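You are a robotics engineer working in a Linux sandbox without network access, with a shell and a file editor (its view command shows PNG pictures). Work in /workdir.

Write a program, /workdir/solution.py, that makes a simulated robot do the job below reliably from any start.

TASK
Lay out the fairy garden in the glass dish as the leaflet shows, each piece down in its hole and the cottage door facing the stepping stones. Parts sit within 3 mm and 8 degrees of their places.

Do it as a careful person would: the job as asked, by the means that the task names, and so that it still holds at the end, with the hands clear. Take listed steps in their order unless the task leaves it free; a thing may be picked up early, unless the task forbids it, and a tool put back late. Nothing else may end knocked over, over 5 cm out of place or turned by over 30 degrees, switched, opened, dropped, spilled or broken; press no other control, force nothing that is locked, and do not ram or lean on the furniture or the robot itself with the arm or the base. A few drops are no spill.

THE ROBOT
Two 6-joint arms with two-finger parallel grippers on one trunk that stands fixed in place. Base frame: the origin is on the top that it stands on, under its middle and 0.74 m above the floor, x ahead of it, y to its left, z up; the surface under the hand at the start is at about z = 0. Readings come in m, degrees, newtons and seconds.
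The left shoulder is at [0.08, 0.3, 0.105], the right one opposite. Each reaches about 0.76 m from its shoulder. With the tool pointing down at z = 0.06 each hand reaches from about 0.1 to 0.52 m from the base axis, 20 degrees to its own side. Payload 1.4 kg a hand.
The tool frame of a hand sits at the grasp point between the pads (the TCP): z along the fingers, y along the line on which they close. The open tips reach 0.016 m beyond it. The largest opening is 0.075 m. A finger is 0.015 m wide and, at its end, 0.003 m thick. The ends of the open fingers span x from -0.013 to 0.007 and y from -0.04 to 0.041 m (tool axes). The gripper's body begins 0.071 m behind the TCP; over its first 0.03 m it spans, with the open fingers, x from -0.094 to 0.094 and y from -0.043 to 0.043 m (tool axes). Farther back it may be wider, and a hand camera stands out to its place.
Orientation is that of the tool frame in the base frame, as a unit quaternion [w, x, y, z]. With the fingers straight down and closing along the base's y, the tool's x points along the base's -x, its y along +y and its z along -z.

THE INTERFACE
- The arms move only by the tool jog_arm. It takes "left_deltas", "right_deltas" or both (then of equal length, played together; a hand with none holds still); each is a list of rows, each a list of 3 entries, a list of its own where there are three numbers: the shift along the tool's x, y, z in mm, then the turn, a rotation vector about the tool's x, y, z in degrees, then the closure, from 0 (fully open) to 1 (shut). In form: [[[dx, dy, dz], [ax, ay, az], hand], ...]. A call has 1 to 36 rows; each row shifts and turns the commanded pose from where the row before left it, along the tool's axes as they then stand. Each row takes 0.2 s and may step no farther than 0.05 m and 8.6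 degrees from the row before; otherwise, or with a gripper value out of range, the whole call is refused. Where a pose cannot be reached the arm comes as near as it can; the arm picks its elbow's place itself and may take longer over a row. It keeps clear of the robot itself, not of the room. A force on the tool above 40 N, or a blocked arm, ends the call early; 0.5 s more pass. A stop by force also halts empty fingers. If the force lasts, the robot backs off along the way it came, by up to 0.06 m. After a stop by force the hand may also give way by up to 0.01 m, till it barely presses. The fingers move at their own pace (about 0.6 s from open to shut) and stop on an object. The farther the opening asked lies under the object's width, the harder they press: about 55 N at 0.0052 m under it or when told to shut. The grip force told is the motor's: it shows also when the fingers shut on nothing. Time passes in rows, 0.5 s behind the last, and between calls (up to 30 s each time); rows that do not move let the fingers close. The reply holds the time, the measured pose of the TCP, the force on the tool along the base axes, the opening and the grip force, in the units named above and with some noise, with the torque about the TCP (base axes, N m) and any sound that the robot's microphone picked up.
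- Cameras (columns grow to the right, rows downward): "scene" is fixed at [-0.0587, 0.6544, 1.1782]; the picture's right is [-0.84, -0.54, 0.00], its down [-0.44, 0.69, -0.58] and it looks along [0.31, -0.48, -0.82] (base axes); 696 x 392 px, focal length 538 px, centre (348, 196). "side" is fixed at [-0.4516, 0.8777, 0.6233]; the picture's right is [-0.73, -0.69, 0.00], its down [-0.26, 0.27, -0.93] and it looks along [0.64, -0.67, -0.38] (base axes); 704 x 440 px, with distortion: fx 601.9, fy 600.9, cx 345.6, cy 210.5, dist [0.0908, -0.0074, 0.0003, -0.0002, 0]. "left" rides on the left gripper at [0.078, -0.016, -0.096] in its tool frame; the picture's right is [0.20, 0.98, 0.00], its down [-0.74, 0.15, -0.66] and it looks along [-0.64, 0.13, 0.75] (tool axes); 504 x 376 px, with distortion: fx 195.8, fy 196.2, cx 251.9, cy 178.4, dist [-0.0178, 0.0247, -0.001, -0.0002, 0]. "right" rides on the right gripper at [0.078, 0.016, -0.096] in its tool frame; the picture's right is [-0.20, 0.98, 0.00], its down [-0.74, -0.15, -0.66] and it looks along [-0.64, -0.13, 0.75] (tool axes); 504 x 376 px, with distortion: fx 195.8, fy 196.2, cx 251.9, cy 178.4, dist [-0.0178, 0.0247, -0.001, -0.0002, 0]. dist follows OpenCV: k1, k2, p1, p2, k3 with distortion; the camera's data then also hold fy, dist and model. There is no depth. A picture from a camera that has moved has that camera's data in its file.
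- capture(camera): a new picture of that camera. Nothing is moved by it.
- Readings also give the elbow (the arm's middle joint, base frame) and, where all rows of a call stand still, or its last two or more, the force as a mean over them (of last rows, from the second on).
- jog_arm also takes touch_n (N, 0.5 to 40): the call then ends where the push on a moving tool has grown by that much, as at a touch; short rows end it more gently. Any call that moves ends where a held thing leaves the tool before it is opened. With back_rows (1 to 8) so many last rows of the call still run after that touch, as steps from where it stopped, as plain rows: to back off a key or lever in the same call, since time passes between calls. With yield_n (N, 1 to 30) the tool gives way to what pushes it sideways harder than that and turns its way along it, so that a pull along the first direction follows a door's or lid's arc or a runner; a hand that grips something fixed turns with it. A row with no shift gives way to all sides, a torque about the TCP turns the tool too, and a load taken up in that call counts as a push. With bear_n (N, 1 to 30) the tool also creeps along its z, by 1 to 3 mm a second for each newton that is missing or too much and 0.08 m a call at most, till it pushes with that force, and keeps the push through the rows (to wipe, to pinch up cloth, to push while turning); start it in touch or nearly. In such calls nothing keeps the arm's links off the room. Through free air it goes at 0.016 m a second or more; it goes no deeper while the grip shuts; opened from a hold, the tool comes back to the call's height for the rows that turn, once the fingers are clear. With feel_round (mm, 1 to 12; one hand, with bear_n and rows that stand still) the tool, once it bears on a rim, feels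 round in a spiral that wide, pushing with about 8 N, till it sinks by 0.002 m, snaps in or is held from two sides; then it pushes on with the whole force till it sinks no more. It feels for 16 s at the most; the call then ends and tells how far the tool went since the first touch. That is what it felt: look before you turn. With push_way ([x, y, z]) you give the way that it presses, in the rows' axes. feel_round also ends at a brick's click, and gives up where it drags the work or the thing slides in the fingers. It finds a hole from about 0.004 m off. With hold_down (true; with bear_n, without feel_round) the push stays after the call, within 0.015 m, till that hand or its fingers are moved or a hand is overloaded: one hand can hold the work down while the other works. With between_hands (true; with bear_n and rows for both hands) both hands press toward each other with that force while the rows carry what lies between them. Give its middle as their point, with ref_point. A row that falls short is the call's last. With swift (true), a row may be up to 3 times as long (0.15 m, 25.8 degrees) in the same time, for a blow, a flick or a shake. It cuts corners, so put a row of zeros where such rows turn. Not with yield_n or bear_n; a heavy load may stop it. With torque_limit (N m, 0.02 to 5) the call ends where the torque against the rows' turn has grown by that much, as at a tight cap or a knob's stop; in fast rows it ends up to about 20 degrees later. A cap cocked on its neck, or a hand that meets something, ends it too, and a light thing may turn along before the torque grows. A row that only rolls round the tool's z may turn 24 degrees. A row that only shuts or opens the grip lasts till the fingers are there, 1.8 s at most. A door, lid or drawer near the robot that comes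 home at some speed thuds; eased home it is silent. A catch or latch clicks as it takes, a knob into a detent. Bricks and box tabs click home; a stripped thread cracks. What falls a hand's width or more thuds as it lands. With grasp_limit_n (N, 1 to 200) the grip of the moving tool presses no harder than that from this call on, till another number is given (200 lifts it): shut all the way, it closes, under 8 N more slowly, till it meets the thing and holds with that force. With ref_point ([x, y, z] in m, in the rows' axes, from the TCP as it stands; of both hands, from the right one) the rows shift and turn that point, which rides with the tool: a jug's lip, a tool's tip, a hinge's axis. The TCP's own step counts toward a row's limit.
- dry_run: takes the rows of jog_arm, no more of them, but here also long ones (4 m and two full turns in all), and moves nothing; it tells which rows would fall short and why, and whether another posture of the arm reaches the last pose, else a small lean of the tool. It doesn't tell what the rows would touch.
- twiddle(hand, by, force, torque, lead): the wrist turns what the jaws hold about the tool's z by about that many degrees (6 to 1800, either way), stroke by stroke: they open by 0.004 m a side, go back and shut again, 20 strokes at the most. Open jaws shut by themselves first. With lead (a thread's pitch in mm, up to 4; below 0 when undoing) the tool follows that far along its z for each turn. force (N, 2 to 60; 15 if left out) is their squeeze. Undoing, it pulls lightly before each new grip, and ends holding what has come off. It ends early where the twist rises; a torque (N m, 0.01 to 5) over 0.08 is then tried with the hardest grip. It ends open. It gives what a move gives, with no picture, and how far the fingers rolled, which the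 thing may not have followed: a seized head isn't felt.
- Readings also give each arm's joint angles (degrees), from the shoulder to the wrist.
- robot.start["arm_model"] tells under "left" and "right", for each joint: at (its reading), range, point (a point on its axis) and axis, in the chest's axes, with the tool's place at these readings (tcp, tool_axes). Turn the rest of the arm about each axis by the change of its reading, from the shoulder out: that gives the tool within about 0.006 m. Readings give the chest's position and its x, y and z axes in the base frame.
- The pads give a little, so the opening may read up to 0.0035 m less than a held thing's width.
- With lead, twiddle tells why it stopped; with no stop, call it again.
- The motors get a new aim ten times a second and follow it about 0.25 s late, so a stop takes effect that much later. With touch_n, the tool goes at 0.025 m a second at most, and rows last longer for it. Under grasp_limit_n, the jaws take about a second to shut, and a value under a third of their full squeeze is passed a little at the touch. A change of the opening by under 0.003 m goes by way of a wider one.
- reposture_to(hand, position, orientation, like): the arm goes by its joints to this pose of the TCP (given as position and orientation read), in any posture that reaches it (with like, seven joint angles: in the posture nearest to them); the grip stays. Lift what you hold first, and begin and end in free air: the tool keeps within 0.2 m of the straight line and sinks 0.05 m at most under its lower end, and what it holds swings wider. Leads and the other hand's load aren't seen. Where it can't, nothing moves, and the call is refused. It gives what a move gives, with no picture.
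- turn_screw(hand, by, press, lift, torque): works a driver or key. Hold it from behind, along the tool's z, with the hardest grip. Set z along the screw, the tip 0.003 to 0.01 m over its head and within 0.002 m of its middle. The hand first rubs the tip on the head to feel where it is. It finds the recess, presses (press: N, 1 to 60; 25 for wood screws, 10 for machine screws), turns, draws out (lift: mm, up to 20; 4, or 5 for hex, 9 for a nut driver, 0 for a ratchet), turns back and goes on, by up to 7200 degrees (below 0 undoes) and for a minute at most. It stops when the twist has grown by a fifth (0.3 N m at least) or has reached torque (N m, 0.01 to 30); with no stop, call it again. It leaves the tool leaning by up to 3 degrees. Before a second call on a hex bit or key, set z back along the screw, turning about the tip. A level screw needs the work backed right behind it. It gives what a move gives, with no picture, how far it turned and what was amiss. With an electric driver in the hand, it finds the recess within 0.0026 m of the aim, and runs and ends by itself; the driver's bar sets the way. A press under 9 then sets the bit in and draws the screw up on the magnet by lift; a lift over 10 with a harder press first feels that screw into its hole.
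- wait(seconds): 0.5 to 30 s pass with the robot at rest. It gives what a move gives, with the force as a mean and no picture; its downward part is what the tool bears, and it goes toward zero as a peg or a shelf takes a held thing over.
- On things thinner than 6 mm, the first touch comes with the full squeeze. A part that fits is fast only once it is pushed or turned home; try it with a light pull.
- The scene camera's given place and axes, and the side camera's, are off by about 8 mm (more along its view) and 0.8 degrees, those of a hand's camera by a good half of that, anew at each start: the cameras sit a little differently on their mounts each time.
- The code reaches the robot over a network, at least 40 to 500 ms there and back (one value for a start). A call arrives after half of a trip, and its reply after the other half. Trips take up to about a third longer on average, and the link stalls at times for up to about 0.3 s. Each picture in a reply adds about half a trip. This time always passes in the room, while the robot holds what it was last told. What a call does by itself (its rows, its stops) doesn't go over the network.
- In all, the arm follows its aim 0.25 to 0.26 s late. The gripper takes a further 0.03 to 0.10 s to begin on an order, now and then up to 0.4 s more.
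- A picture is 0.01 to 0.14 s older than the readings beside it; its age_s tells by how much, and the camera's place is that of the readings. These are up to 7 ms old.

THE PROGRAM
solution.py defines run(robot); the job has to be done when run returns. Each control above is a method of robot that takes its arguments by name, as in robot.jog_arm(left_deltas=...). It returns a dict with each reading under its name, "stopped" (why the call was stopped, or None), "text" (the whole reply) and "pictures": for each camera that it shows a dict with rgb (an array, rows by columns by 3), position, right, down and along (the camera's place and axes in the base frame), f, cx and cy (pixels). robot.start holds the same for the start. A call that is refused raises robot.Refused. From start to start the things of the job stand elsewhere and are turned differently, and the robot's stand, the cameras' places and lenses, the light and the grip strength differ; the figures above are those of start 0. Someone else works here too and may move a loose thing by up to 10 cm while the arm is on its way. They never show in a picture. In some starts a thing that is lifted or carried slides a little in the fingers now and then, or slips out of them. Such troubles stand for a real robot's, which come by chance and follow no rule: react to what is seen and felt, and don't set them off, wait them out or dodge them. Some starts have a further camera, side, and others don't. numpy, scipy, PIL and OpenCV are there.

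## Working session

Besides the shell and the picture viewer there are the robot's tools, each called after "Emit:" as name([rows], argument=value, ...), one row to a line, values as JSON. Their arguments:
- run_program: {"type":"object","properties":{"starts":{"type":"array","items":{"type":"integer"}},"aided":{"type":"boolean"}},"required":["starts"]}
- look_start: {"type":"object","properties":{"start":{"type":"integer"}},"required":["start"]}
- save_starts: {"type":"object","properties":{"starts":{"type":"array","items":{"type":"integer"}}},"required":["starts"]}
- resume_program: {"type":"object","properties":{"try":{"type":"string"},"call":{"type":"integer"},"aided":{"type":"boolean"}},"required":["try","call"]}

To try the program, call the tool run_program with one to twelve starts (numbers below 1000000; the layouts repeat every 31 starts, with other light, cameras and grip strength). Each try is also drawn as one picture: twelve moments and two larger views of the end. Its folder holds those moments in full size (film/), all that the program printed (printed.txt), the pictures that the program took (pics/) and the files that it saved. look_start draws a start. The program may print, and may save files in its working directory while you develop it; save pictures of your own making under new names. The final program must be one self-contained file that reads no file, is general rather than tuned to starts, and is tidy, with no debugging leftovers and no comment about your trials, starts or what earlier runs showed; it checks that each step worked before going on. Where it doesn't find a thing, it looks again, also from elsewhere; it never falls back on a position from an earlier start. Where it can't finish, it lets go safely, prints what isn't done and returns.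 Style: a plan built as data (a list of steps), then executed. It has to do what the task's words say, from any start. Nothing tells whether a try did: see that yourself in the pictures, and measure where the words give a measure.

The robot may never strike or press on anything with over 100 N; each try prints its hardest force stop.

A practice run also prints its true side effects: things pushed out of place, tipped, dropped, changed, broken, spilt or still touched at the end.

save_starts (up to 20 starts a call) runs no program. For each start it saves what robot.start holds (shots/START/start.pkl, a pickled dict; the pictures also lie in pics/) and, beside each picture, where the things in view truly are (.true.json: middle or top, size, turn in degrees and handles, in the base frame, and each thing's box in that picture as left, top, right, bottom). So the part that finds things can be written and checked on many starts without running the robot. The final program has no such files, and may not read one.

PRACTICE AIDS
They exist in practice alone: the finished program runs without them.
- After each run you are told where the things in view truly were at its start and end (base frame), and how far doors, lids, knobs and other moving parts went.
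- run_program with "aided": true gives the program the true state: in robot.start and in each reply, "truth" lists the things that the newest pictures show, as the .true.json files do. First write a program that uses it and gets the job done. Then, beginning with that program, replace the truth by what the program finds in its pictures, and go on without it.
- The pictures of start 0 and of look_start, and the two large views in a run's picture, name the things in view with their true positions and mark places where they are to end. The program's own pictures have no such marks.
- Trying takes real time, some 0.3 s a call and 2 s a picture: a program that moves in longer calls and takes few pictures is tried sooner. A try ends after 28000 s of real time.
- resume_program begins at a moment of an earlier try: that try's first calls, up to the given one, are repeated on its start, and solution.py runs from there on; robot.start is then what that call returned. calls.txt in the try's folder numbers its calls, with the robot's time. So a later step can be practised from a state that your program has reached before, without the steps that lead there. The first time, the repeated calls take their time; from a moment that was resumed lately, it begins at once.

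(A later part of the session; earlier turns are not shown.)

```bash
cd /workdir/dev; ./lg 050_start332 185 450 'DRY|hover|swoop|regain|stands' 175
```

```text
188 landed 0 1.0 of 0 [-1.2 1.5 0.1 -3.7 -3.2 0.8] [0.2 -0.3 4.9] | err [-4.8 -2.3 -2.8] tilt 2/89 foot 0
192 verify 0.35 False | err [-6.7 -3.3 -1.0] tilt 0/90 foot 0
192 ROUTE cottage left cost 0.9 tilt 0 width 36 cottage [-43.1 34.3 78.8 64.7 2.0 -36.7]
197 sight cottage 0.20 [0 0 0 0 0 0] | err [-6.7 -3.3 -1.0] tilt 0/90 foot 0
Setback: the cottage is not where it was.
Looking for the cottage.
215 find cottage [(0.59, 3.49, 342, 11, 22, 90), (0.42, 2.48, 344, 12, 23, 92)]
215 searched cottage True | err [-6.6 -3.5 -0.1] tilt 90/90 foot 0
215 ROUTE cottage left cost 29.6 tilt 50 width 36 None [-62.1 10.2 122.7 15.3 -40.8 -44.8]
218 sight cottage 0.68 [0 -0.2 0.3 0 0.1 -0.0] | err [-6.6 -3.6 -0.2] tilt 90/90 foot 0
220 sight cottage None [0 0 0 0 0 0] | err [-6.5 -3.7 0] tilt 90/90 foot 0
223 down 0 [0.1 0 -0.1 0.7 1.5 -0.5] | err [-6.3 -3.5 0] tilt 90/90 foot 0
226 held 35.30 [0 0.1 0 -0.4 0 0.1] | err [-6.3 -4.0 0] tilt 90/90 foot 0
230 watch [32.6 nan] [-0.9 1.2 -0.6 0.4 1.0 -0.1] | err [-6.3 -2.8 0.4] tilt 0/1 foot 027
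232 swapped 1 0.36 0.51
232 watch [36.3 nan] [140.5 0.1 112.2 26.2 -0.9 -32.9] | err [-5.7 -3.2 0.1] tilt 180/2 foot 002
Setback: the left hand does not reach its place.
Setback: the cottage can't be set down the way it is held.
Looking for the cottage.
258 find cottage [(0.57, 3.24, 341, 11, 22, 90), (0.52, 3.03, 342, 11, 22, 91)]
258 searched cottage True | err [-7.1 -3.3 -0.2] tilt 90/90 foot 0
258 ROUTE cottage left cost 29.6 tilt 50 width 36 None [-62.2 9.8 122.9 15.8 -40.7 -45.3]
261 sight cottage 0.64 [0 -0.3 0.2 0.1 0 -0.1] | err [-7.0 -3.4 -0.4] tilt 90/90 foot 0
263 sight cottage None [0 0 0 0 0 0] | err [-6.9 -3.5 -0.1] tilt 90/90 foot 0
266 down 0 [0 0.1 0.2 0.8 -0.1 -0.3] | err [-6.8 -3.4 -0.0] tilt 90/90 foot 0
269 held 35.30 [0 0.2 0 0.1 0 1.0] | err [-6.8 -4.5 -0.0] tilt 90/90 foot 0
273 watch [39.9 nan] [-1.0 2.0 -0.4 1.4 0.9 0.4] | err [-5.7 -3.0 0.8] tilt 1/2 foot 028
275 swapped 1 0.40 0.55
275 watch [38.3 nan] [142.9 0.9 109.2 25.7 -0.8 -33.3] | err [-5.4 -2.8 0.2] tilt 180/1 foot 004
Setback: the left hand does not reach its place.
Setback: the cottage can't be set down the way it is held.
Looking for the cottage.
306 find cottage [(0.56, 3.22, 344, 9, 21, 90), (0.48, 2.8, 345, 9, 23, 93)]
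306 searched cottage True | err [-6.4 -4.1 -0.2] tilt 90/90 foot 0
306 ROUTE cottage left cost 29.6 tilt 50 width 36 None [-62.2 10.7 121.9 16.1 -40.9 -45.6]
309 sight cottage 0.67 [0 -0.3 0.2 0 0 -0.0] | err [-6.4 -4.1 -0.3] tilt 90/90 foot 0
311 swapped 1 0.28 0.53
311 sight cottage 0.37 [1.0 0.3 -179.6 -42.5 -0.3 -0.0] | err [-6.7 -4.3 0] tilt 90/90 foot 0
319 ROUTE cottage left cost 38.8 tilt 5 width 36 None [-44.1 32.5 82.5 59.1 -1.7 -38.9]
323 sight cottage 0.40 [0.1 -0.1 0 0.2 0.1 -0.0] | err [-6.5 -4.3 -0.1] tilt 90/90 foot 0
325 sight cottage 0.64 [0.2 0 0.1 -0.1 -0.1 -0.0] | err [-6.5 -4.2 -0.1] tilt 90/90 foot 0
328 down 0 [0.3 0.5 0.1 -0.3 0.8 0.1] | err [-6.5 -4.2 -0.1] tilt 90/90 foot 0
331 held 35.10 [0 0.2 0 -1.2 0 -1.7] | err [-6.5 -4.6 -0.1] tilt 90/90 foot 0
335 watch [72.0 nan] [0.2 -1.9 0.3 0.5 0 0.3] | err [-6.1 -3.4 -0.2] tilt 88/91 foot 035
337 watch [69.2 nan] [0 -0.1 0.1 -0.1 0 0.1] | err [-5.7 -4.0 -0.4] tilt 89/90 foot 004
340 landed 0 0.9 of -9.6 [-0.2 0.2 0.2 -0.7 -0.2 0.9] [1.3 0 12.0] | err [-6.3 -2.8 -0.7] tilt 90/89 foot 0
344 verify 0.72 False | err [-7.2 -3.7 0.2] tilt 90/90 foot 0
344 ROUTE cottage left cost 27.0 tilt 45 width 36 None [35.5 4.7 126.4 37.0 44.0 81.2]
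347 sight cottage 0.46 [0 0 0.5 0 0.3 0] | err [-7.3 -3.5 0.2] tilt 90/90 foot 0
349 sight cottage 0.44 [0 0 0.3 -0.1 0 -0.0] | err [-7.5 -3.5 0.2] tilt 90/90 foot 0
352 down 0 [0.1 -0.3 -0.2 1.1 0.2 -0.3] | err [-7.4 -3.2 0.2] tilt 90/90 foot 0
355 held 35.10 [0 -0.2 0 -1.2 0 -0.0] | err [-7.3 -2.2 0.2] tilt 90/90 foot 0
359 watch [19.2 nan] [0 0 0 0 0 0] | err [-6.0 -3.7 2.2] tilt 1/178 foot 01
361 swapped 1 0.26 0.44
361 watch [26.1 nan] [127.2 -0.3 125.9 29.5 0 -30.1] | err [-5.8 -2.9 2.2] tilt 179/180 foot 002
Setback: the left hand does not reach its place.
Setback: the cottage can't be set down the way it is held.
Looking for the cottage.
387 find cottage [(0.53, 2.84, 375, 372, 21, 90), (0.48, 2.6, 375, 372, 21, 90)]
387 swapped 2 0.40 0.55
387 searched cottage True | err [-6.5 -3.6 0.1] tilt 91/90 foot 0
387 ROUTE yellow toadstool left cost 0 tilt 0 width 24 right toadstool [-55.2 28.6 86.3 62.7 2.2 -4.6]
390 sight yellow toadstool 0.70 [0 0 0 -0.1 -0.1 0] | err [-6.7 -3.8 -0.2] tilt 0/0 foot 0
392 sight yellow toadstool 0.71 [0 0 0 0.1 0 -0.0] | err [-6.5 -3.7 -0.3] tilt 0/0 foot 0
397 down 0 [0 0 0.1 0.6 0.8 -0.1] | err [-6.5 -3.7 -0.3] tilt 0/0 foot 0
400 held 22.70 [0 -0.3 0 -1.1 0 -1.4] | err [-6.6 -3.8 -0.3] tilt 0/0 foot 0
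404 watch [59.9 77.2] [-0.1 -1.5 0 -0.8 0.1 -0.4] | err [-0.1 1.1 0.9] tilt 0/1 foot 076
406 watch [54.2 76.1] [0 -0.1 0 0 0 0] | err [-1.0 0.2 0.8] tilt 0/2 foot 054
410 landed 0 14.5 of 14.0 [0 -0.1 0.1 -0.2 1.0 0.5] [4.3 -1.2 9.9] | err [-0.2 -0.1 -0.8] tilt 0/2 foot 035
414 verify 0.76 True [0.2 0.2 0 0.1 -0.3 0.1] | err [-0.8 0.7 -0.1] tilt 0/0 foot 036
417 verify 0.57 True [0.1 0 0 0 -0.2 0.1] | err [-0.7 0.8 -0.2] tilt 0/0 foot 036
417 ROUTE red toadstool left cost 1.4 tilt 10 width 24 left toadstool [-61.5 47.2 57.5 70.2 12.2 -97.9]
420 sight red toadstool 0.72 [0 0 0 -0.2 0.1 0] | err [-6.2 -4.9 -0.3] tilt 0/0 foot 0
422 sight red toadstool 0.68 [0 0 0 0 0.1 0] | err [-6.2 -4.9 -0.3] tilt 0/0 foot 0
425 down 0 [-0.4 -0.2 0 1.1 0.9 -0.0] | err [-6.3 -4.8 -0.3] tilt 0/0 foot 0
428 held 22.70 [0 0.1 0 -1.3 0 -1.1] | err [-7.1 -3.9 -0.2] tilt 1/1 foot 0
432 watch [66.2 81.1] [0.8 -0.8 0 -0.1 -0.5 0.1] | err [0.1 0.9 -0.6] tilt 3/3 foot 082
434 watch [70.3 80.0] [0.4 -0.1 0 0 -0.1 0.1] | err [-0.3 0.9 0.3] tilt 1/1 foot 059
438 landed 0 15.8 of 14.0 [0 0.4 -0.2 -0.9 0.5 1.8] [4.0 1.5 10.6] | err [1.1 0.4 -2.1] tilt 0/1 foot 036
442 verify 0.77 True [0.3 0.3 0 0.3 -0.3 -0.2] | err [-0.1 0.5 -0.5] tilt 0/0 foot 036
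445 verify 0.60 True [0.1 0.3 0.1 0.3 -0.4 -0.4] | err [-0.1 0.5 -0.7] tilt 0/0 foot 036
445 ROUTE red toadstool left cost 0.1 tilt 0 width 24 front toadstool [-65.9 36.8 72.9 67.6 2.4 -55.4]
448 sight red toadstool 0.69 [0 0 0 0 0.1 0] | err [-6.3 -4.3 -0.3] tilt 0/0 foot 0
450 sight red toadstool 0.65 [0 0 0 0 0 -0.0] | err [-6.3 -4.3 -0.3] tilt 0/0 foot 0
```

```bash
cd /workdir/dev; grep -E "ROUTE|swapped|flipped|searched|Setback|inspect cottage" ../runs/050_start332/out.txt | awk '$1>450 || $1=="Setback:"' | cut -c1-130 | tail -42; ./lg 050_start327 462 510 'DRY|hover|swoop|regain' 160
```

```text
Setback: the cottage is not where it was.
Setback: the left hand does not reach its place.
Setback: the cottage can't be set down the way it is held.
Setback: the left hand does not reach its place.
Setback: the cottage can't be set down the way it is held.
Setback: the cottage stands otherwise than it seemed.
Setback: the left hand does not reach its place.
Setback: the cottage can't be set down the way it is held.
474 ROUTE fern left cost 1.1 tilt 0 width 36 left fern [ 49.5  39.1  71.9  66.8  -0.2 -67.8]
507 ROUTE fern left cost 1.0 tilt 0 width 36 right fern [ 37.8 -22.8 143.1  58.1  -0.1  53.2]
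540 ROUTE moss left cost 1.5 tilt 5 width 36 moss [ 39.2  15.1 110.6  55.4   4.0 -49.1]
556     swapped 2 0.47 0.67
567 ROUTE fence right cost 11.9 tilt 20 width 52 None [ 37.6  22.0 103.4  66.1  15.8 -50.2]
604 ROUTE fence left cost 1.1 tilt 5 width 52 left fence [-34.1  -2.2 117.1  59.2  -0.7 -24.6]
634 ROUTE fence right cost 4.4 tilt 20 width 52 right fence [ 32.4  17.6 109.1  63.0  16.9 -55.5]
685 ROUTE cottage left cost 24.7 tilt 44 width 36 None [ 34.5   3.3 127.9  34.8  42.8  78.6]
712 ROUTE cottage left cost 0.0 tilt 0 width 44 cottage [ 49.1   7.8 115.6  54.7  -0.3   9.6]
Setback: the cottage is not where it was.
731     swapped 1 0.53 0.69
731   searched cottage True | err [-6.7 -3.1  0.0] tilt 180/180 foot 0.0
Setback: no hand can take the cottage where it lies.
816   searched cottage False | err [-6.7 -3.1  0.0] tilt 180/180 foot 0.0
Setback: the cottage is nowhere to be seen.
898     flipped 47.00 19.44
898   searched cottage True | err [-7.0 -3.5 -0.3] tilt 92/180 foot 0.0
898 ROUTE cottage left cost 29.3 tilt 47 width 36 None [  26.3   10.3  122.5   65.4  -43.5 -113.0]
925 ROUTE cottage left cost 0.0 tilt 0 width 44 cottage [ 48.9   7.7 115.7  54.7  -0.3  10.3]
940     swapped 1 0.35 0.63
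940     flipped 57.89 17.00
Setback: the cottage can't be set down the way it is held.
Setback: the cottage can't be set down the way it is held.
1030   searched cottage True | err [-6.1 -3.1 -0.6] tilt 91/90 foot 0.0
1030 ROUTE cottage left cost 25.5 tilt 46 width 36 None [  25.7    8.6  123.4   63.5  -42.9 -109.5]
1054 ROUTE cottage left cost 0.0 tilt 0 width 44 cottage [ 48.7   7.8 115.6  54.7  -0.2   9.2]
1086 ROUTE roof left cost 0.3 tilt 0 width 52 cottage top [-77.4  26.4  92.7  58.1   2.4 -96.5]
1116 ROUTE chimney left cost 1.7 tilt 5 width 14 roof peg [-63.4  34.1  81.3  57.1   1.9   1.2]
1168   inspect cottage True 1 [ 0.4 -0.1 -0.0 -0.1  0.1  0.1] | err [-0.1  0.7  0.1] tilt 0/0 foot 0.042
462 sight fern 0.53 [-0.3 1.7 0 -0.1 0.3 -2.8] | err [-1.7 1.9 -0.8] tilt 2/0 foot 034
465 down 0 [0 -0.1 0.2 -0.6 0.5 -0.8] | err [-1.4 2.0 -1.0] tilt 2/0 foot 034
468 held 37.00 [0 0 0 -0.8 0 0.6] | err [-0.6 1.9 -1.0] tilt 2/0 foot 034
472 watch [48.9 78.2] [-0.3 1.1 0 0.7 0.5 0.3] | err [-0.6 0 -1.0] tilt 1/1 foot 078
474 watch [54.1 68.7] [-0.2 0.2 0 0 0 0.1] | err [0 0.1 -0.9] tilt 0/0 foot 055
478 landed 0 17.2 of 16.0 [0.3 0.3 0 -0.9 0.7 1.1] [2.9 0.4 10.6] | err [-0.2 -1.1 -2.2] tilt 0/0 foot 034
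482 verify 0.56 True [-1.1 0.6 -0.1 -0.6 -0.4 0.2] | err [-0.6 -0.4 -0.8] tilt 1/0 foot 034
485 shifted fern 35.01 1.00 [9.4 -6.5 0 -0.5 -1.9 -0.1]
485 verify 0.57 False [4.5 9.8 0.1 1.6 -1.0 0.3] | err [-5.6 -8.6 -1.4] tilt 11/0 foot 034
485 ROUTE fern left cost 2.3 tilt 1 width 36 left fern [-8.2 13.6 102.5 62.7 0.1 -70.7]
488 sight fern None [0 0 0 0 0 0] | err [-6.0 -6.3 -1.4] tilt 11/0 foot 034
Setback: the fern is not where it was.
Looking for the fern.
506 stands fern 0.45 [0.8 0.4 -1.5]
506 shifted fern 5.53 1.00 [-3.2 0.9 0 3.4 3.0 -4.9]
506 searched fern True | err [-1.2 -0.6 -3.6] tilt 2/0 foot 034
506 ROUTE fern left cost 1.1 tilt 0 width 36 right fern [45.9 -2.1 128.0 53.4 -0.6 2.3]
509 sight fern 0.67 [0 0 0 0 0.2 -0.0] | err [-1.7 2.1 -1.0] tilt 0/0 foot 0
```

```bash
cd /workdir; wc -l src/*.py; cat src/p5*.py
```

```text
   169 src/p1_geometry.py
   168 src/p2_shapes.py
   110 src/p2b_kit.py
   238 src/p3_vision.py
   129 src/p4_belief.py
   435 src/p5_world.py
   425 src/p6_hand.py
   155 src/p7_routes.py
   410 src/p8_gardener.py
    36 src/p9_plan.py
  2275 total
# ----------------------------------------------------------------------------- the world

CELL = 4 * MM
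TABLE = np.stack(np.meshgrid(np.arange(-0.08, 0.72, CELL), np.arange(-0.8, 1.02, CELL), [0], indexing="ij"), -1)[:, :, 0]
IN_REACH = (TABLE[..., X] > -0.03) & (length(abs(TABLE[..., :2]) - SHOULDER["left"][:2]) < 0.72)
# Scores of a fit: under MISSING a thing is not there, from FOUND on it is, and from SURE on beyond doubt.
MISSING, FOUND, SURE = 0.12, 0.25, 0.42
IN_SLOT = spread(0.5, 1.2, 0.8, 0.2)
Verdict = namedtuple("Verdict", "score evidence pose")
# Where a piece is to go: its pose within `base` (None is the table), and how deep it sinks in there.
# Only the places where pieces are to stay have a name.
Goal = namedtuple("Goal", "name base local depth")


def goal_pose(goal):
    return goal.base.pose @ goal.local if goal.base else goal.local


class Thing(Frame):
    """A thing on the table. It is `known` while its place is, and has a `seat` once it is set into its hole."""

    def __init__(self, belief, name):
        super().__init__(belief, None, np.eye(4), np.zeros(6))
        self.name, self.kind, self.shape = name, KINDS[name], KINDS[name].shape
        self.scale = Scale(belief, 0.35 * MM * self.shape.rough / self.shape.radius)
        self.known, self.ever_seen, self.ever_fallen, self.seat = False, False, False, None
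        self.false_leads, self.vain_searches = [], 0

    @property
    def centre(self):
        return self.centre_at(self.pose)

    def centre_at(self, pose):
        return apply(pose, self.shape.centre[None])[0]

    @property
    def tilt(self):
        return np.arccos(np.clip(self.pose[Z, Z], -1, 1))

    @property
    def held(self):
        return isinstance(self.parent, Tool)

    @property
    def home(self):
        """Whether it stands straight and all the way down in its seat."""
        if not (self.known and self.seat):
            return False
        miss = change(self.seat.local, self.local) / min(self.shape.rough, 1.5)
        return (length(miss[:2]) < 6 * DEG and (abs(miss[Z]) < 7 * DEG or not self.kind.yaws)
                and length(miss[3:5]) < 4 * MM and miss[5] < min(0.5 * self.seat.depth, 5 * MM))

    @property
    def freedom(self):
        """How far it may have shifted between two looks, in its parent's axes."""
        spin, lean = bool(self.kind.yaws), 8 / self.shape.rough
        if self.held:
            return np.array([0.4 * lean * DEG, lean * DEG, 3 * DEG * spin, 3 * MM, 0.3 * MM, 4 * MM])
        if self.seat:
            return spread(lean, 3 * spin, 1.5, 3)
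        if self.parent:
            return spread(0, 0, 3, 0)
        if self.tilt > 2 * DEG or self.pose[Z, 3] > 0.03:
            return spread(8, 8, 5, 1.5)
        return spread(0, spin * 0.2 / self.shape.radius, 5, 0)

    def gap(self, points):
        """About how far each point lies outside the thing."""
        local = apply(inverse(self.pose), points)
        return np.min([(local @ solid.planes[:, :3].T + solid.planes[:, 3]).max(1) for solid in self.shape.solids], 0)

    def slack(self, pose):
        """How far a resting pose that was guessed from a mosaic may be off."""
        across = 4 + 40 * self.shape.radius
        if pose[Z, 3] > 0.04:
            return spread(8, 10, across, 4)
        if pose[Z, Z] < 0.99:
            return spread(8, 10, across, 1)
        return spread(0.05, 7 if self.kind.yaws else 0, across, 0.1)

    def misses_at(self, pose):
        """How often it was sought in vain at that pose."""
        return sum(length(self.centre_at(pose) - lead) < 0.015 for lead in self.false_leads)

    def call_in_question(self):
        self.known = False
        self.false_leads.append(self.centre)

    def put(self, pose, deviations, parent=None, seat=None):
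        self.parent, self.local, self.seat = parent, pose, seat
        self.known = self.ever_seen = True
        self.ever_fallen |= self.tilt > 45 * DEG
        if self.name in PLANTS:
            self.shape = plant_shape(self.name, seat.depth / MM if seat else 0)
        self.loosen(deviations, keep=0)


class World:
    """All that the robot knows of the table, and how it learns more from pictures."""

    def __init__(self, names):
        self.belief = Belief()
        self.dish, self.holder = Thing(self.belief, "dish"), Thing(self.belief, "holder")
        self.leaflets = [Thing(self.belief, "leaflet") for _ in range(2)]
        self.pieces = [Thing(self.belief, name) for name in sorted(names, key=list(KINDS).index)]
        self.things = [self.dish, self.holder, *self.leaflets, *self.pieces]
        self.clutter = np.zeros(TABLE.shape[:2], bool)
        self.table_end = 0.34  # how far to the left the table is known to go

    @property
    def wall(self):
        """How far ahead the room is free: the leaflets stand in front of the wall."""
        return max(min((leaflet.centre[X] for leaflet in self.leaflets if leaflet.known), default=0) + 0.13, 0.68)

    def others(self, thing):
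        return [other for other in self.things if other.known and other is not thing]

    def seat(self, name):
        if name in HOLES:
            x, y, depth = HOLES[name][:3]
            return Goal(name, self.dish, shift(np.array([x, y, SOIL - depth]) * MM), depth * MM)
        base, height, depth = MOUNTS[name]
        return Goal(name, next(piece for piece in self.pieces if piece.name == base), shift(height * MM * UP), depth * MM)

    def free_slots(self, fence):
        """The slots, of the holder and of the dish, in which no other fence stands."""
        slots = [Goal(None, self.holder, slot, 9 * MM) for slot in HOLDER_SLOTS]
        slots += [self.seat(name)._replace(name=None) for name in HOLES if "fence" in name]
        return [slot for slot in slots if slot.base.known and not self.taken(fence, goal_pose(slot))]

    def riders(self, piece):
        """The pieces that sit on a piece, from the bottom up."""
        return [rider for other in self.pieces if other.parent is piece for rider in (other, *self.riders(other))]

    def blockers(self, picture, thing, pose):
        """The things that may hide a thing at that pose."""
        sight = thing.centre_at(pose) - picture.eye
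        hiding = []
        for other in self.others(thing):
            offset = other.centre - picture.eye
            aside = offset - sight * np.clip(offset @ sight / (sight @ sight), 0, 1)
            if length(aside) < other.shape.radius + thing.shape.radius:
                hiding.append((other.shape, other.pose))
        return hiding

    def support(self, points, thing):
        """Height of the surface on which a piece would stand at these points."""
        height = np.zeros(points.shape[:-1])
        for base in (self.holder, self.dish):
            if base.known and thing in self.pieces:
                size = base.shape.corners.max(0)
                height[(abs(apply(inverse(base.pose), points))[..., :2] < size[:2]).all(-1)] = size[Z]
        return height

    def observe(self, picture, thing, still=False, weight=1.0):
        """Look for a thing about where it is believed to be, and learn from it if it shows.

        Unless it is taken to be `still`, a shifted pose competes with the believed one.
        Returns the score of the fit, or None if the thing is out of sight.
        """
        picture.refresh()
        if thing is self.dish:
            thing.shape = dish_shape(frozenset(piece.seat.name for piece in self.pieces if piece.seat))
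        jacobian, nearer = self.belief.relation(thing, picture.camera)[0], picture.eye - thing.centre
        jacobian[3:, thing.scale.slots] = nearer[:, None]
        expected, doubt = shift(thing.scale.excess * nearer) @ thing.pose, jacobian @ self.belief.covariance @ jacobian.T
        loose = jacobian[:, thing.slots] * thing.freedom
        wide = doubt + loose @ loose.T
        blockers = self.blockers(picture, thing, thing.pose)
        fit = picture.match(thing.shape, expected, doubt, blockers)
        if fit is None or fit.shown < (0.06 if thing is self.dish else 0.25):
            return None
        if not still and fit.shown > 0.25:
            other, margin = picture.match(thing.shape, expected, wide, blockers), 1 + 0.12 * min(thing.shape.rough, 1.5)
            fit = other if other and other.evidence > margin * fit.evidence and other.score > margin * fit.score else fit
        if fit.score >= FOUND:
            # A held piece always shows the same side, so the error of its apparent size does not average out.
            information, pull = (weight * part for part in tempered(fit, picture, thing.shape, 1.2 if thing.held else 0.25))
            shifted = surprise(doubt, information, pull) > surprise(wide, information, pull) + 4
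            if shifted and (weight < 1 or not still): log("    shifted", thing.name, surprise(doubt, information, pull) - surprise(wide, information, pull), weight, change(thing.pose, fit.pose) / spread(1, 1, 1, 1))  # DEV
            if shifted and not still:
                thing.loosen(thing.freedom)
            if not shifted or weight == 1:
                self.belief.correct(jacobian, information, pull)
                if thing.name == "cottage":
                    self.check_ends(picture, thing, blockers)
                    self.check_facing(picture, thing, blockers)
        return fit.score

    def feel(self, piece, base, excess):
        """Learn from a touch that a held piece is that much lower than believed over its base."""
        information = np.diag([0, 0, 0, 0, 0, (0.8 * MM) ** -2])
        self.belief.correct(self.belief.relation(piece, base)[0], information, -excess * information[5])

    def review(self, picture, centre, skip):
        """Take the dish and the pieces round a point as landmarks; pieces that are plainly gone are no longer known."""
        if self.dish not in skip:
            self.observe(picture, self.dish, still=True, weight=0.7)
        for piece in self.pieces:
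            if piece.known and piece not in skip and length(piece.centre - centre) < 0.13:
                score = self.observe(picture, piece, still=True, weight=0.3)
                if score is not None and score < MISSING and not piece.seat and self.share(picture, piece, piece.pose) > 0.9:
                    log("    gone", piece.name, score, versus(piece))  # DEV
                    piece.known = False

    @staticmethod
    def check_ends(picture, cottage, blockers):
        """Swap the top and bottom of a cottage that has fallen over, if a close picture plainly fits better that way."""
        if cottage.ever_fallen and picture.scale(cottage.centre) > 800:
            middle, doubt = shift(cottage.shape.centre), np.diag(spread(1.5, 1.5, 1.5, 1.5) ** 2)
            swaps = [middle @ flip @ inverse(middle) for flip in (np.eye(4), turn(X, np.pi), turn(Y, np.pi))]
            fits = [picture.match(cottage.shape, cottage.pose @ swap, doubt, blockers) for swap in swaps]
            if all(fits):
                best = np.argmax([fit.evidence for fit in fits])
                if fits[best].score > fits[0].score + 0.14:
                    log("    swapped", best, fits[0].score, fits[best].score)  # DEV
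                    cottage.local = cottage.local @ swaps[best]

    @staticmethod
    def check_facing(picture, cottage, blockers):
        """Turn the cottage round in the belief, if a picture shows wall in place of its door or a door on its back."""
        door = subset(cottage.shape.spots, cottage.shape.spots.paint == PAINT_INDEX["blue"])
        for angle in (0, np.pi):
            pose = cottage.pose @ turn(Z, angle)
            points = apply(pose, door.point)
            head_on = unit(picture.eye - points[0]) @ pose[:3, :3] @ door.face[0]
            if head_on * picture.scale(points[0]) > 280 and picture.sees(points, blockers).mean() > 0.7:
                blue, cream = (picture.sample(picture.paint(paint), picture.project(points)).mean()
                               for paint in ("blue", "cream"))
                if blue > 25 if angle else blue < 5 and cream > 40:
                    log("    flipped", blue, cream)  # DEV
                    cottage.local = cottage.local @ turn(Z, np.pi)
                return

    def share(self, picture, thing, pose):
        """How much of a thing at that pose is in a picture's sight."""
        points = apply(pose, thing.shape.spots.point[::3])
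        return picture.sees(points, self.blockers(picture, thing, pose)).mean() if picture.sees(points).any() else 0.0

    def views(self, pictures, thing, pose):
        """The pictures that should show a thing at that pose, the best first."""
        rated = []
        for picture in pictures:
            size = picture.scale(origin(pose))
            share = self.share(picture, thing, pose) if size * thing.shape.radius > 5 and size > 280 else 0
            rated += [(size * share ** 2, picture)] * int(share > 0.35)
        return [picture for _, picture in sorted(rated, key=lambda pair: -pair[0])]

    @staticmethod
    def mosaic(pictures, paint, heights):
        """A map of the table: how much of a paint the pictures show at these heights."""
        points = (TABLE + np.multiply.outer(heights, UP)).astype(np.float32)
        total, weights = 0.0, 0.02
        for picture in pictures:
            pixels = picture.project(points)
            weight = picture.sample(picture.clear, pixels) * np.minimum(picture.scale(points) / 600, 1) ** 3
            total = total + weight * picture.sample(picture.paint(paint), pixels) / 100
            weights = weights + weight
        return (total / weights).astype(np.float32)

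    def guesses(self, pictures, thing, rest):
        """Where a mosaic suggests the thing, resting that way: a list of poses for each spot."""
        paint, height, size = thing.kind.mark
        rest = raised(rest, -apply(rest, thing.shape.corners)[:, Z].min())
        mark = apply(rest, UP[None] * height * MM)[0]
        floor = self.support(TABLE, thing)
        mosaic = self.mosaic(pictures, paint, floor + mark[Z])
        for other in self.others(thing):
            if other.name == "leaflet" or other.kind.mark[0] == paint:
                cv2.fillConvexPoly(mosaic, cv2.convexHull(cell_of(apply(other.pose, other.shape.corners))[:, ::-1].copy()), 0)
        if np.isscalar(size):
            inner, outer = (cv2.GaussianBlur(mosaic, (0, 0), k * size * MM / CELL) for k in (0.55, 1.3))
            merit, facing = inner - outer, 0 * mosaic
            yaws = np.arange(0, 360, 20) if rest[Z, Z] < 0.99 else np.arange(0, 360 / len(thing.kind.yaws), 18) if thing.kind.yaws else [0]
        else:
            angles = np.arange(-90, 90, 5) if len(size) == 2 else np.arange(-20, 21, 4)
            merits = np.array([cv2.filter2D(mosaic, -1, stencil(size, angle), borderType=cv2.BORDER_CONSTANT) for angle in angles])
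            merit, facing, yaws = merits.max(0), angles[merits.argmax(0)], [0, 180][:len(size)]
        merit = merit / (1 + 8 * self.astray(thing, TABLE))
        peaks = np.argwhere((merit == cv2.dilate(merit, np.ones((7, 7)))) & (merit > max(0.03, 0.3 * merit[IN_REACH].max())) & IN_REACH)
        peaks = sorted(map(tuple, peaks), key=lambda peak: -merit[peak])[:10 if paint == "light" else 5]
        return [shift(TABLE[peak] + floor[peak] * UP) @ turn(Z, (facing[peak] + np.array(yaws)) * DEG)
                @ shift(mark * (-1, -1, 0)) @ rest for peak in peaks]

    def weigh(self, pictures, thing, poses):
        """The best of the poses at one spot, and how well the pictures agree on it."""
        views = self.views(pictures, thing, poses[0])[:4]
        if not views:
            return Verdict(0.0, 0.0, poses[0])
        blockers = [self.blockers(view, thing, poses[0]) for view in views]
        doubts = [self.belief.relation(view.camera, self.dish if self.dish.known else None, origin(poses[0]))[1] for view in views]
        slack = np.diag(thing.slack(poses[0]) ** 2)

        def promise(pose):
            return sum(max([merit for merit, _ in view.scan(thing.shape, pose, doubt + slack, hiding)], default=0)
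                       for view, doubt, hiding in list(zip(views, doubts, blockers))[:2])

        results = []
        for pose in sorted(poses, key=promise)[-3:] if len(poses) > 3 else poses:
            scores, left = [], slack
            for view, doubt, hiding in zip(views, doubts, blockers):
                fit = view.match(thing.shape, pose, doubt + left, hiding)
                scores.append(fit[:2] if fit else (0.0, 0.0))
                if fit and fit.score > FOUND:
                    information, pull = tempered(fit, view, thing.shape)
                    gain = left @ np.linalg.inv(np.eye(6) + information @ (doubt + left))
                    pose, left = nudged(pose, gain @ pull), left - gain @ information @ left
            results.append(Verdict(*np.mean(sorted(scores)[-3:], 0) * (1 - 0.3 / len(views) ** 2), pose))
        return max(results, key=lambda verdict: verdict.evidence)

    def find(self, pictures, thing, least, fallen):
        """Search the pictures for a thing, wherever it may be."""
        rests = [turn(X, x * DEG) @ turn(Y, y * DEG) for x, y in ((0, 0), *(thing.kind.tips if fallen else ()))]
        found = [self.weigh(pictures, thing, poses) for rest in rests for poses in self.guesses(pictures, thing, rest)]
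        found = [verdict._replace(score=verdict.score - self.suspicion(thing, verdict.pose)) for verdict in found]
        found = [verdict for verdict in found if verdict.score >= least
                 and not self.taken(thing, verdict.pose) and self.steady(thing, verdict.pose)]
        log("find", thing.name, [(round(float(s), 2), round(float(e), 2), *(origin(p) * 1000).round().astype(int).tolist(), int(np.arccos(min(p[2, 2], 1)) / DEG)) for s, e, p in sorted(found, key=lambda r: -r[0])[:4]])  # DEV
        if not found:
            return

        # The spot is the likeliest one near where the thing was; a thing mostly stands upright.
        def likelihood(verdict):
            away = length(thing.centre_at(verdict.pose) - (thing if thing.ever_seen else self.dish).centre)
            return verdict.score - 0.2 * away - 0.05 * (verdict.pose[Z, Z] < 0.9)

        spot = thing.centre_at(max(found, key=likelihood).pose)
        there = [verdict for verdict in found if length(thing.centre_at(verdict.pose) - spot) < 0.03]
        pose = max(there, key=lambda verdict: verdict.evidence * (1.15 if verdict.pose[Z, Z] > 0.999 else 1)).pose
        thing.put(pose, thing.slack(pose))
        self.study(pictures, thing)

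    def astray(self, thing, points):
        """How much farther from the dish these points are than a piece of its kit is likely to lie."""
        return np.maximum(length(points - self.dish.centre) - 0.52, 0) * (thing in self.pieces)

    def suspicion(self, thing, pose):
        """What to take off the score of a find. Many pale things pass for a stone, above all for one on its side."""
        return (0.07 * thing.misses_at(pose) + 0.1 * (thing.name == "stone") * (1 + (pose[Z, Z] < 0.9))
                + self.astray(thing, origin(pose)))

    def taken(self, thing, pose):
        """Whether a piece at that pose would run into something else."""
        centre = thing.centre_at(pose)
        return thing in self.pieces and any(
            length(other.centre - centre) < 0.5 * (other.shape.radius + thing.shape.radius) if other in self.pieces
            else other.gap(centre[None])[0] < (5 * MM if other in self.leaflets else -6 * MM)
            for other in self.others(thing))

    def steady(self, thing, pose):
        """Whether a thing could rest like that, by itself or leaning on another."""
        corners = apply(pose, thing.shape.corners)
        feet = corners[corners[:, Z] < corners[:, Z].min() + 5 * MM, :2].astype(np.float32)
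        centre = thing.centre_at(pose)[:2]
        return (cv2.pointPolygonTest(cv2.convexHull(feet / MM), tuple(centre / MM), True) > -1.5
                or any(other.gap(corners).min() < 5 * MM for other in self.others(thing)))

    def study(self, pictures, thing):
        """Learn a thing's pose from pictures in which it stood still; returns the best score."""
        scores = [self.observe(picture, thing, still=True) for picture in self.views(pictures, thing, thing.pose)[:10]]
        return max(filter(None, scores), default=0)

    def find_fence(self, pictures, fence):
        for slot in self.free_slots(fence):
            if self.stands_at(pictures, fence, goal_pose(slot), 13 * MM):
                fence.put(slot.local, IN_SLOT, slot.base)
                self.study(pictures, fence)
                return

    def stands_at(self, pictures, thing, pose, tolerance):
        verdict = self.weigh(pictures, thing, [pose])
        log("    stands", thing.name, verdict.score, (origin(verdict.pose) - origin(pose)) / MM)  # DEV
        return verdict.score >= FOUND and length(origin(verdict.pose) - origin(pose)) < tolerance

    def take_stock(self, pictures, least):
        """Find all that is not known: where it was, else standing, else fallen over."""
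        for fallen in (False, True):
            for thing in self.things:
                if thing.known or fallen and not thing.kind.tips:
                    continue
                for picture in pictures:
                    picture.refresh()
                if thing.seat and self.stands_at(pictures, thing, thing.pose, 7 * MM):
                    thing.known = True
                    for picture in self.views(pictures, thing, thing.pose)[:3]:
                        self.observe(picture, thing)
                elif thing.name == "fence":
                    self.find_fence(pictures, thing)
                if not thing.known:
                    top_heavy = "toadstool" in thing.name
                    self.find(pictures, thing, least, fallen or top_heavy or thing.ever_seen)

    def map_clutter(self, pictures):
        """Note the wooden things that are no part of this job."""
        wood = self.mosaic(pictures, "wood", np.full(TABLE.shape[:2], 22 * MM))
        for thing in self.others(None):
            outline = cv2.convexHull(cell_of(apply(thing.pose, thing.shape.corners))[:, ::-1].copy())
            cv2.fillConvexPoly(wood, outline, 0)
            cv2.polylines(wood, [outline], True, 0, 5)
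        solid = cv2.morphologyEx((cv2.GaussianBlur(wood, (0, 0), 2) > 0.35).astype(np.uint8), cv2.MORPH_CLOSE, np.ones((9, 9)))
        self.clutter = cv2.morphologyEx(solid, cv2.MORPH_OPEN, np.ones((7, 7))) > 0


def cell_of(points, cell=CELL):
    return ((points[..., :2] - TABLE[0, 0, :2]) / cell).round().astype(np.int32)


@lru_cache(maxsize=None)
def stencil(size, angle):
    """A filter for a rectangle with these half sides, or for the foot of a sheet that wide."""
    reach = np.arange(-60, 61) * CELL
    x, y, _ = apply(turn(Z, -angle * DEG), grid(reach, reach, [0])).T.reshape(3, len(reach), -1) / MM
    if len(size) == 2:
        outside = np.maximum(abs(x) - size[0], abs(y) - size[1])
    else:
        outside = np.where(x < 60, np.maximum(-x, abs(y) - size[0]), np.inf)
    inner, border = outside < 0, (outside > 0) & (outside < 30)
    return (inner / inner.sum() - border / border.sum()).astype(np.float32)


def tempered(fit, picture, shape, blur=0.25):
    """A fit's information, less what the model's faults take from it, and a blur (px) of the apparent size."""
    centre = apply(fit.pose, shape.centre[None])[0]
    sight, scale = centre - picture.eye, picture.scale(centre)
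    size = shape.radius * scale / shape.rough
    noise = block_diag(np.eye(3) * (0.4 / size) ** 2,
                       np.eye(3) * (0.2 * shape.rough / scale) ** 2 + np.outer(sight, sight) * (blur / size) ** 2)
    shrink = np.linalg.inv(np.eye(6) + fit.information @ noise)
    return shrink @ fit.information, shrink @ fit.pull


def surprise(doubt, information, pull):
    """The negative log likelihood of a measurement under a prior, but for a constant."""
    widening = np.eye(6) + information @ doubt
    return 0.5 * (np.linalg.slogdet(widening)[1] - pull @ doubt @ np.linalg.solve(widening, pull))
```

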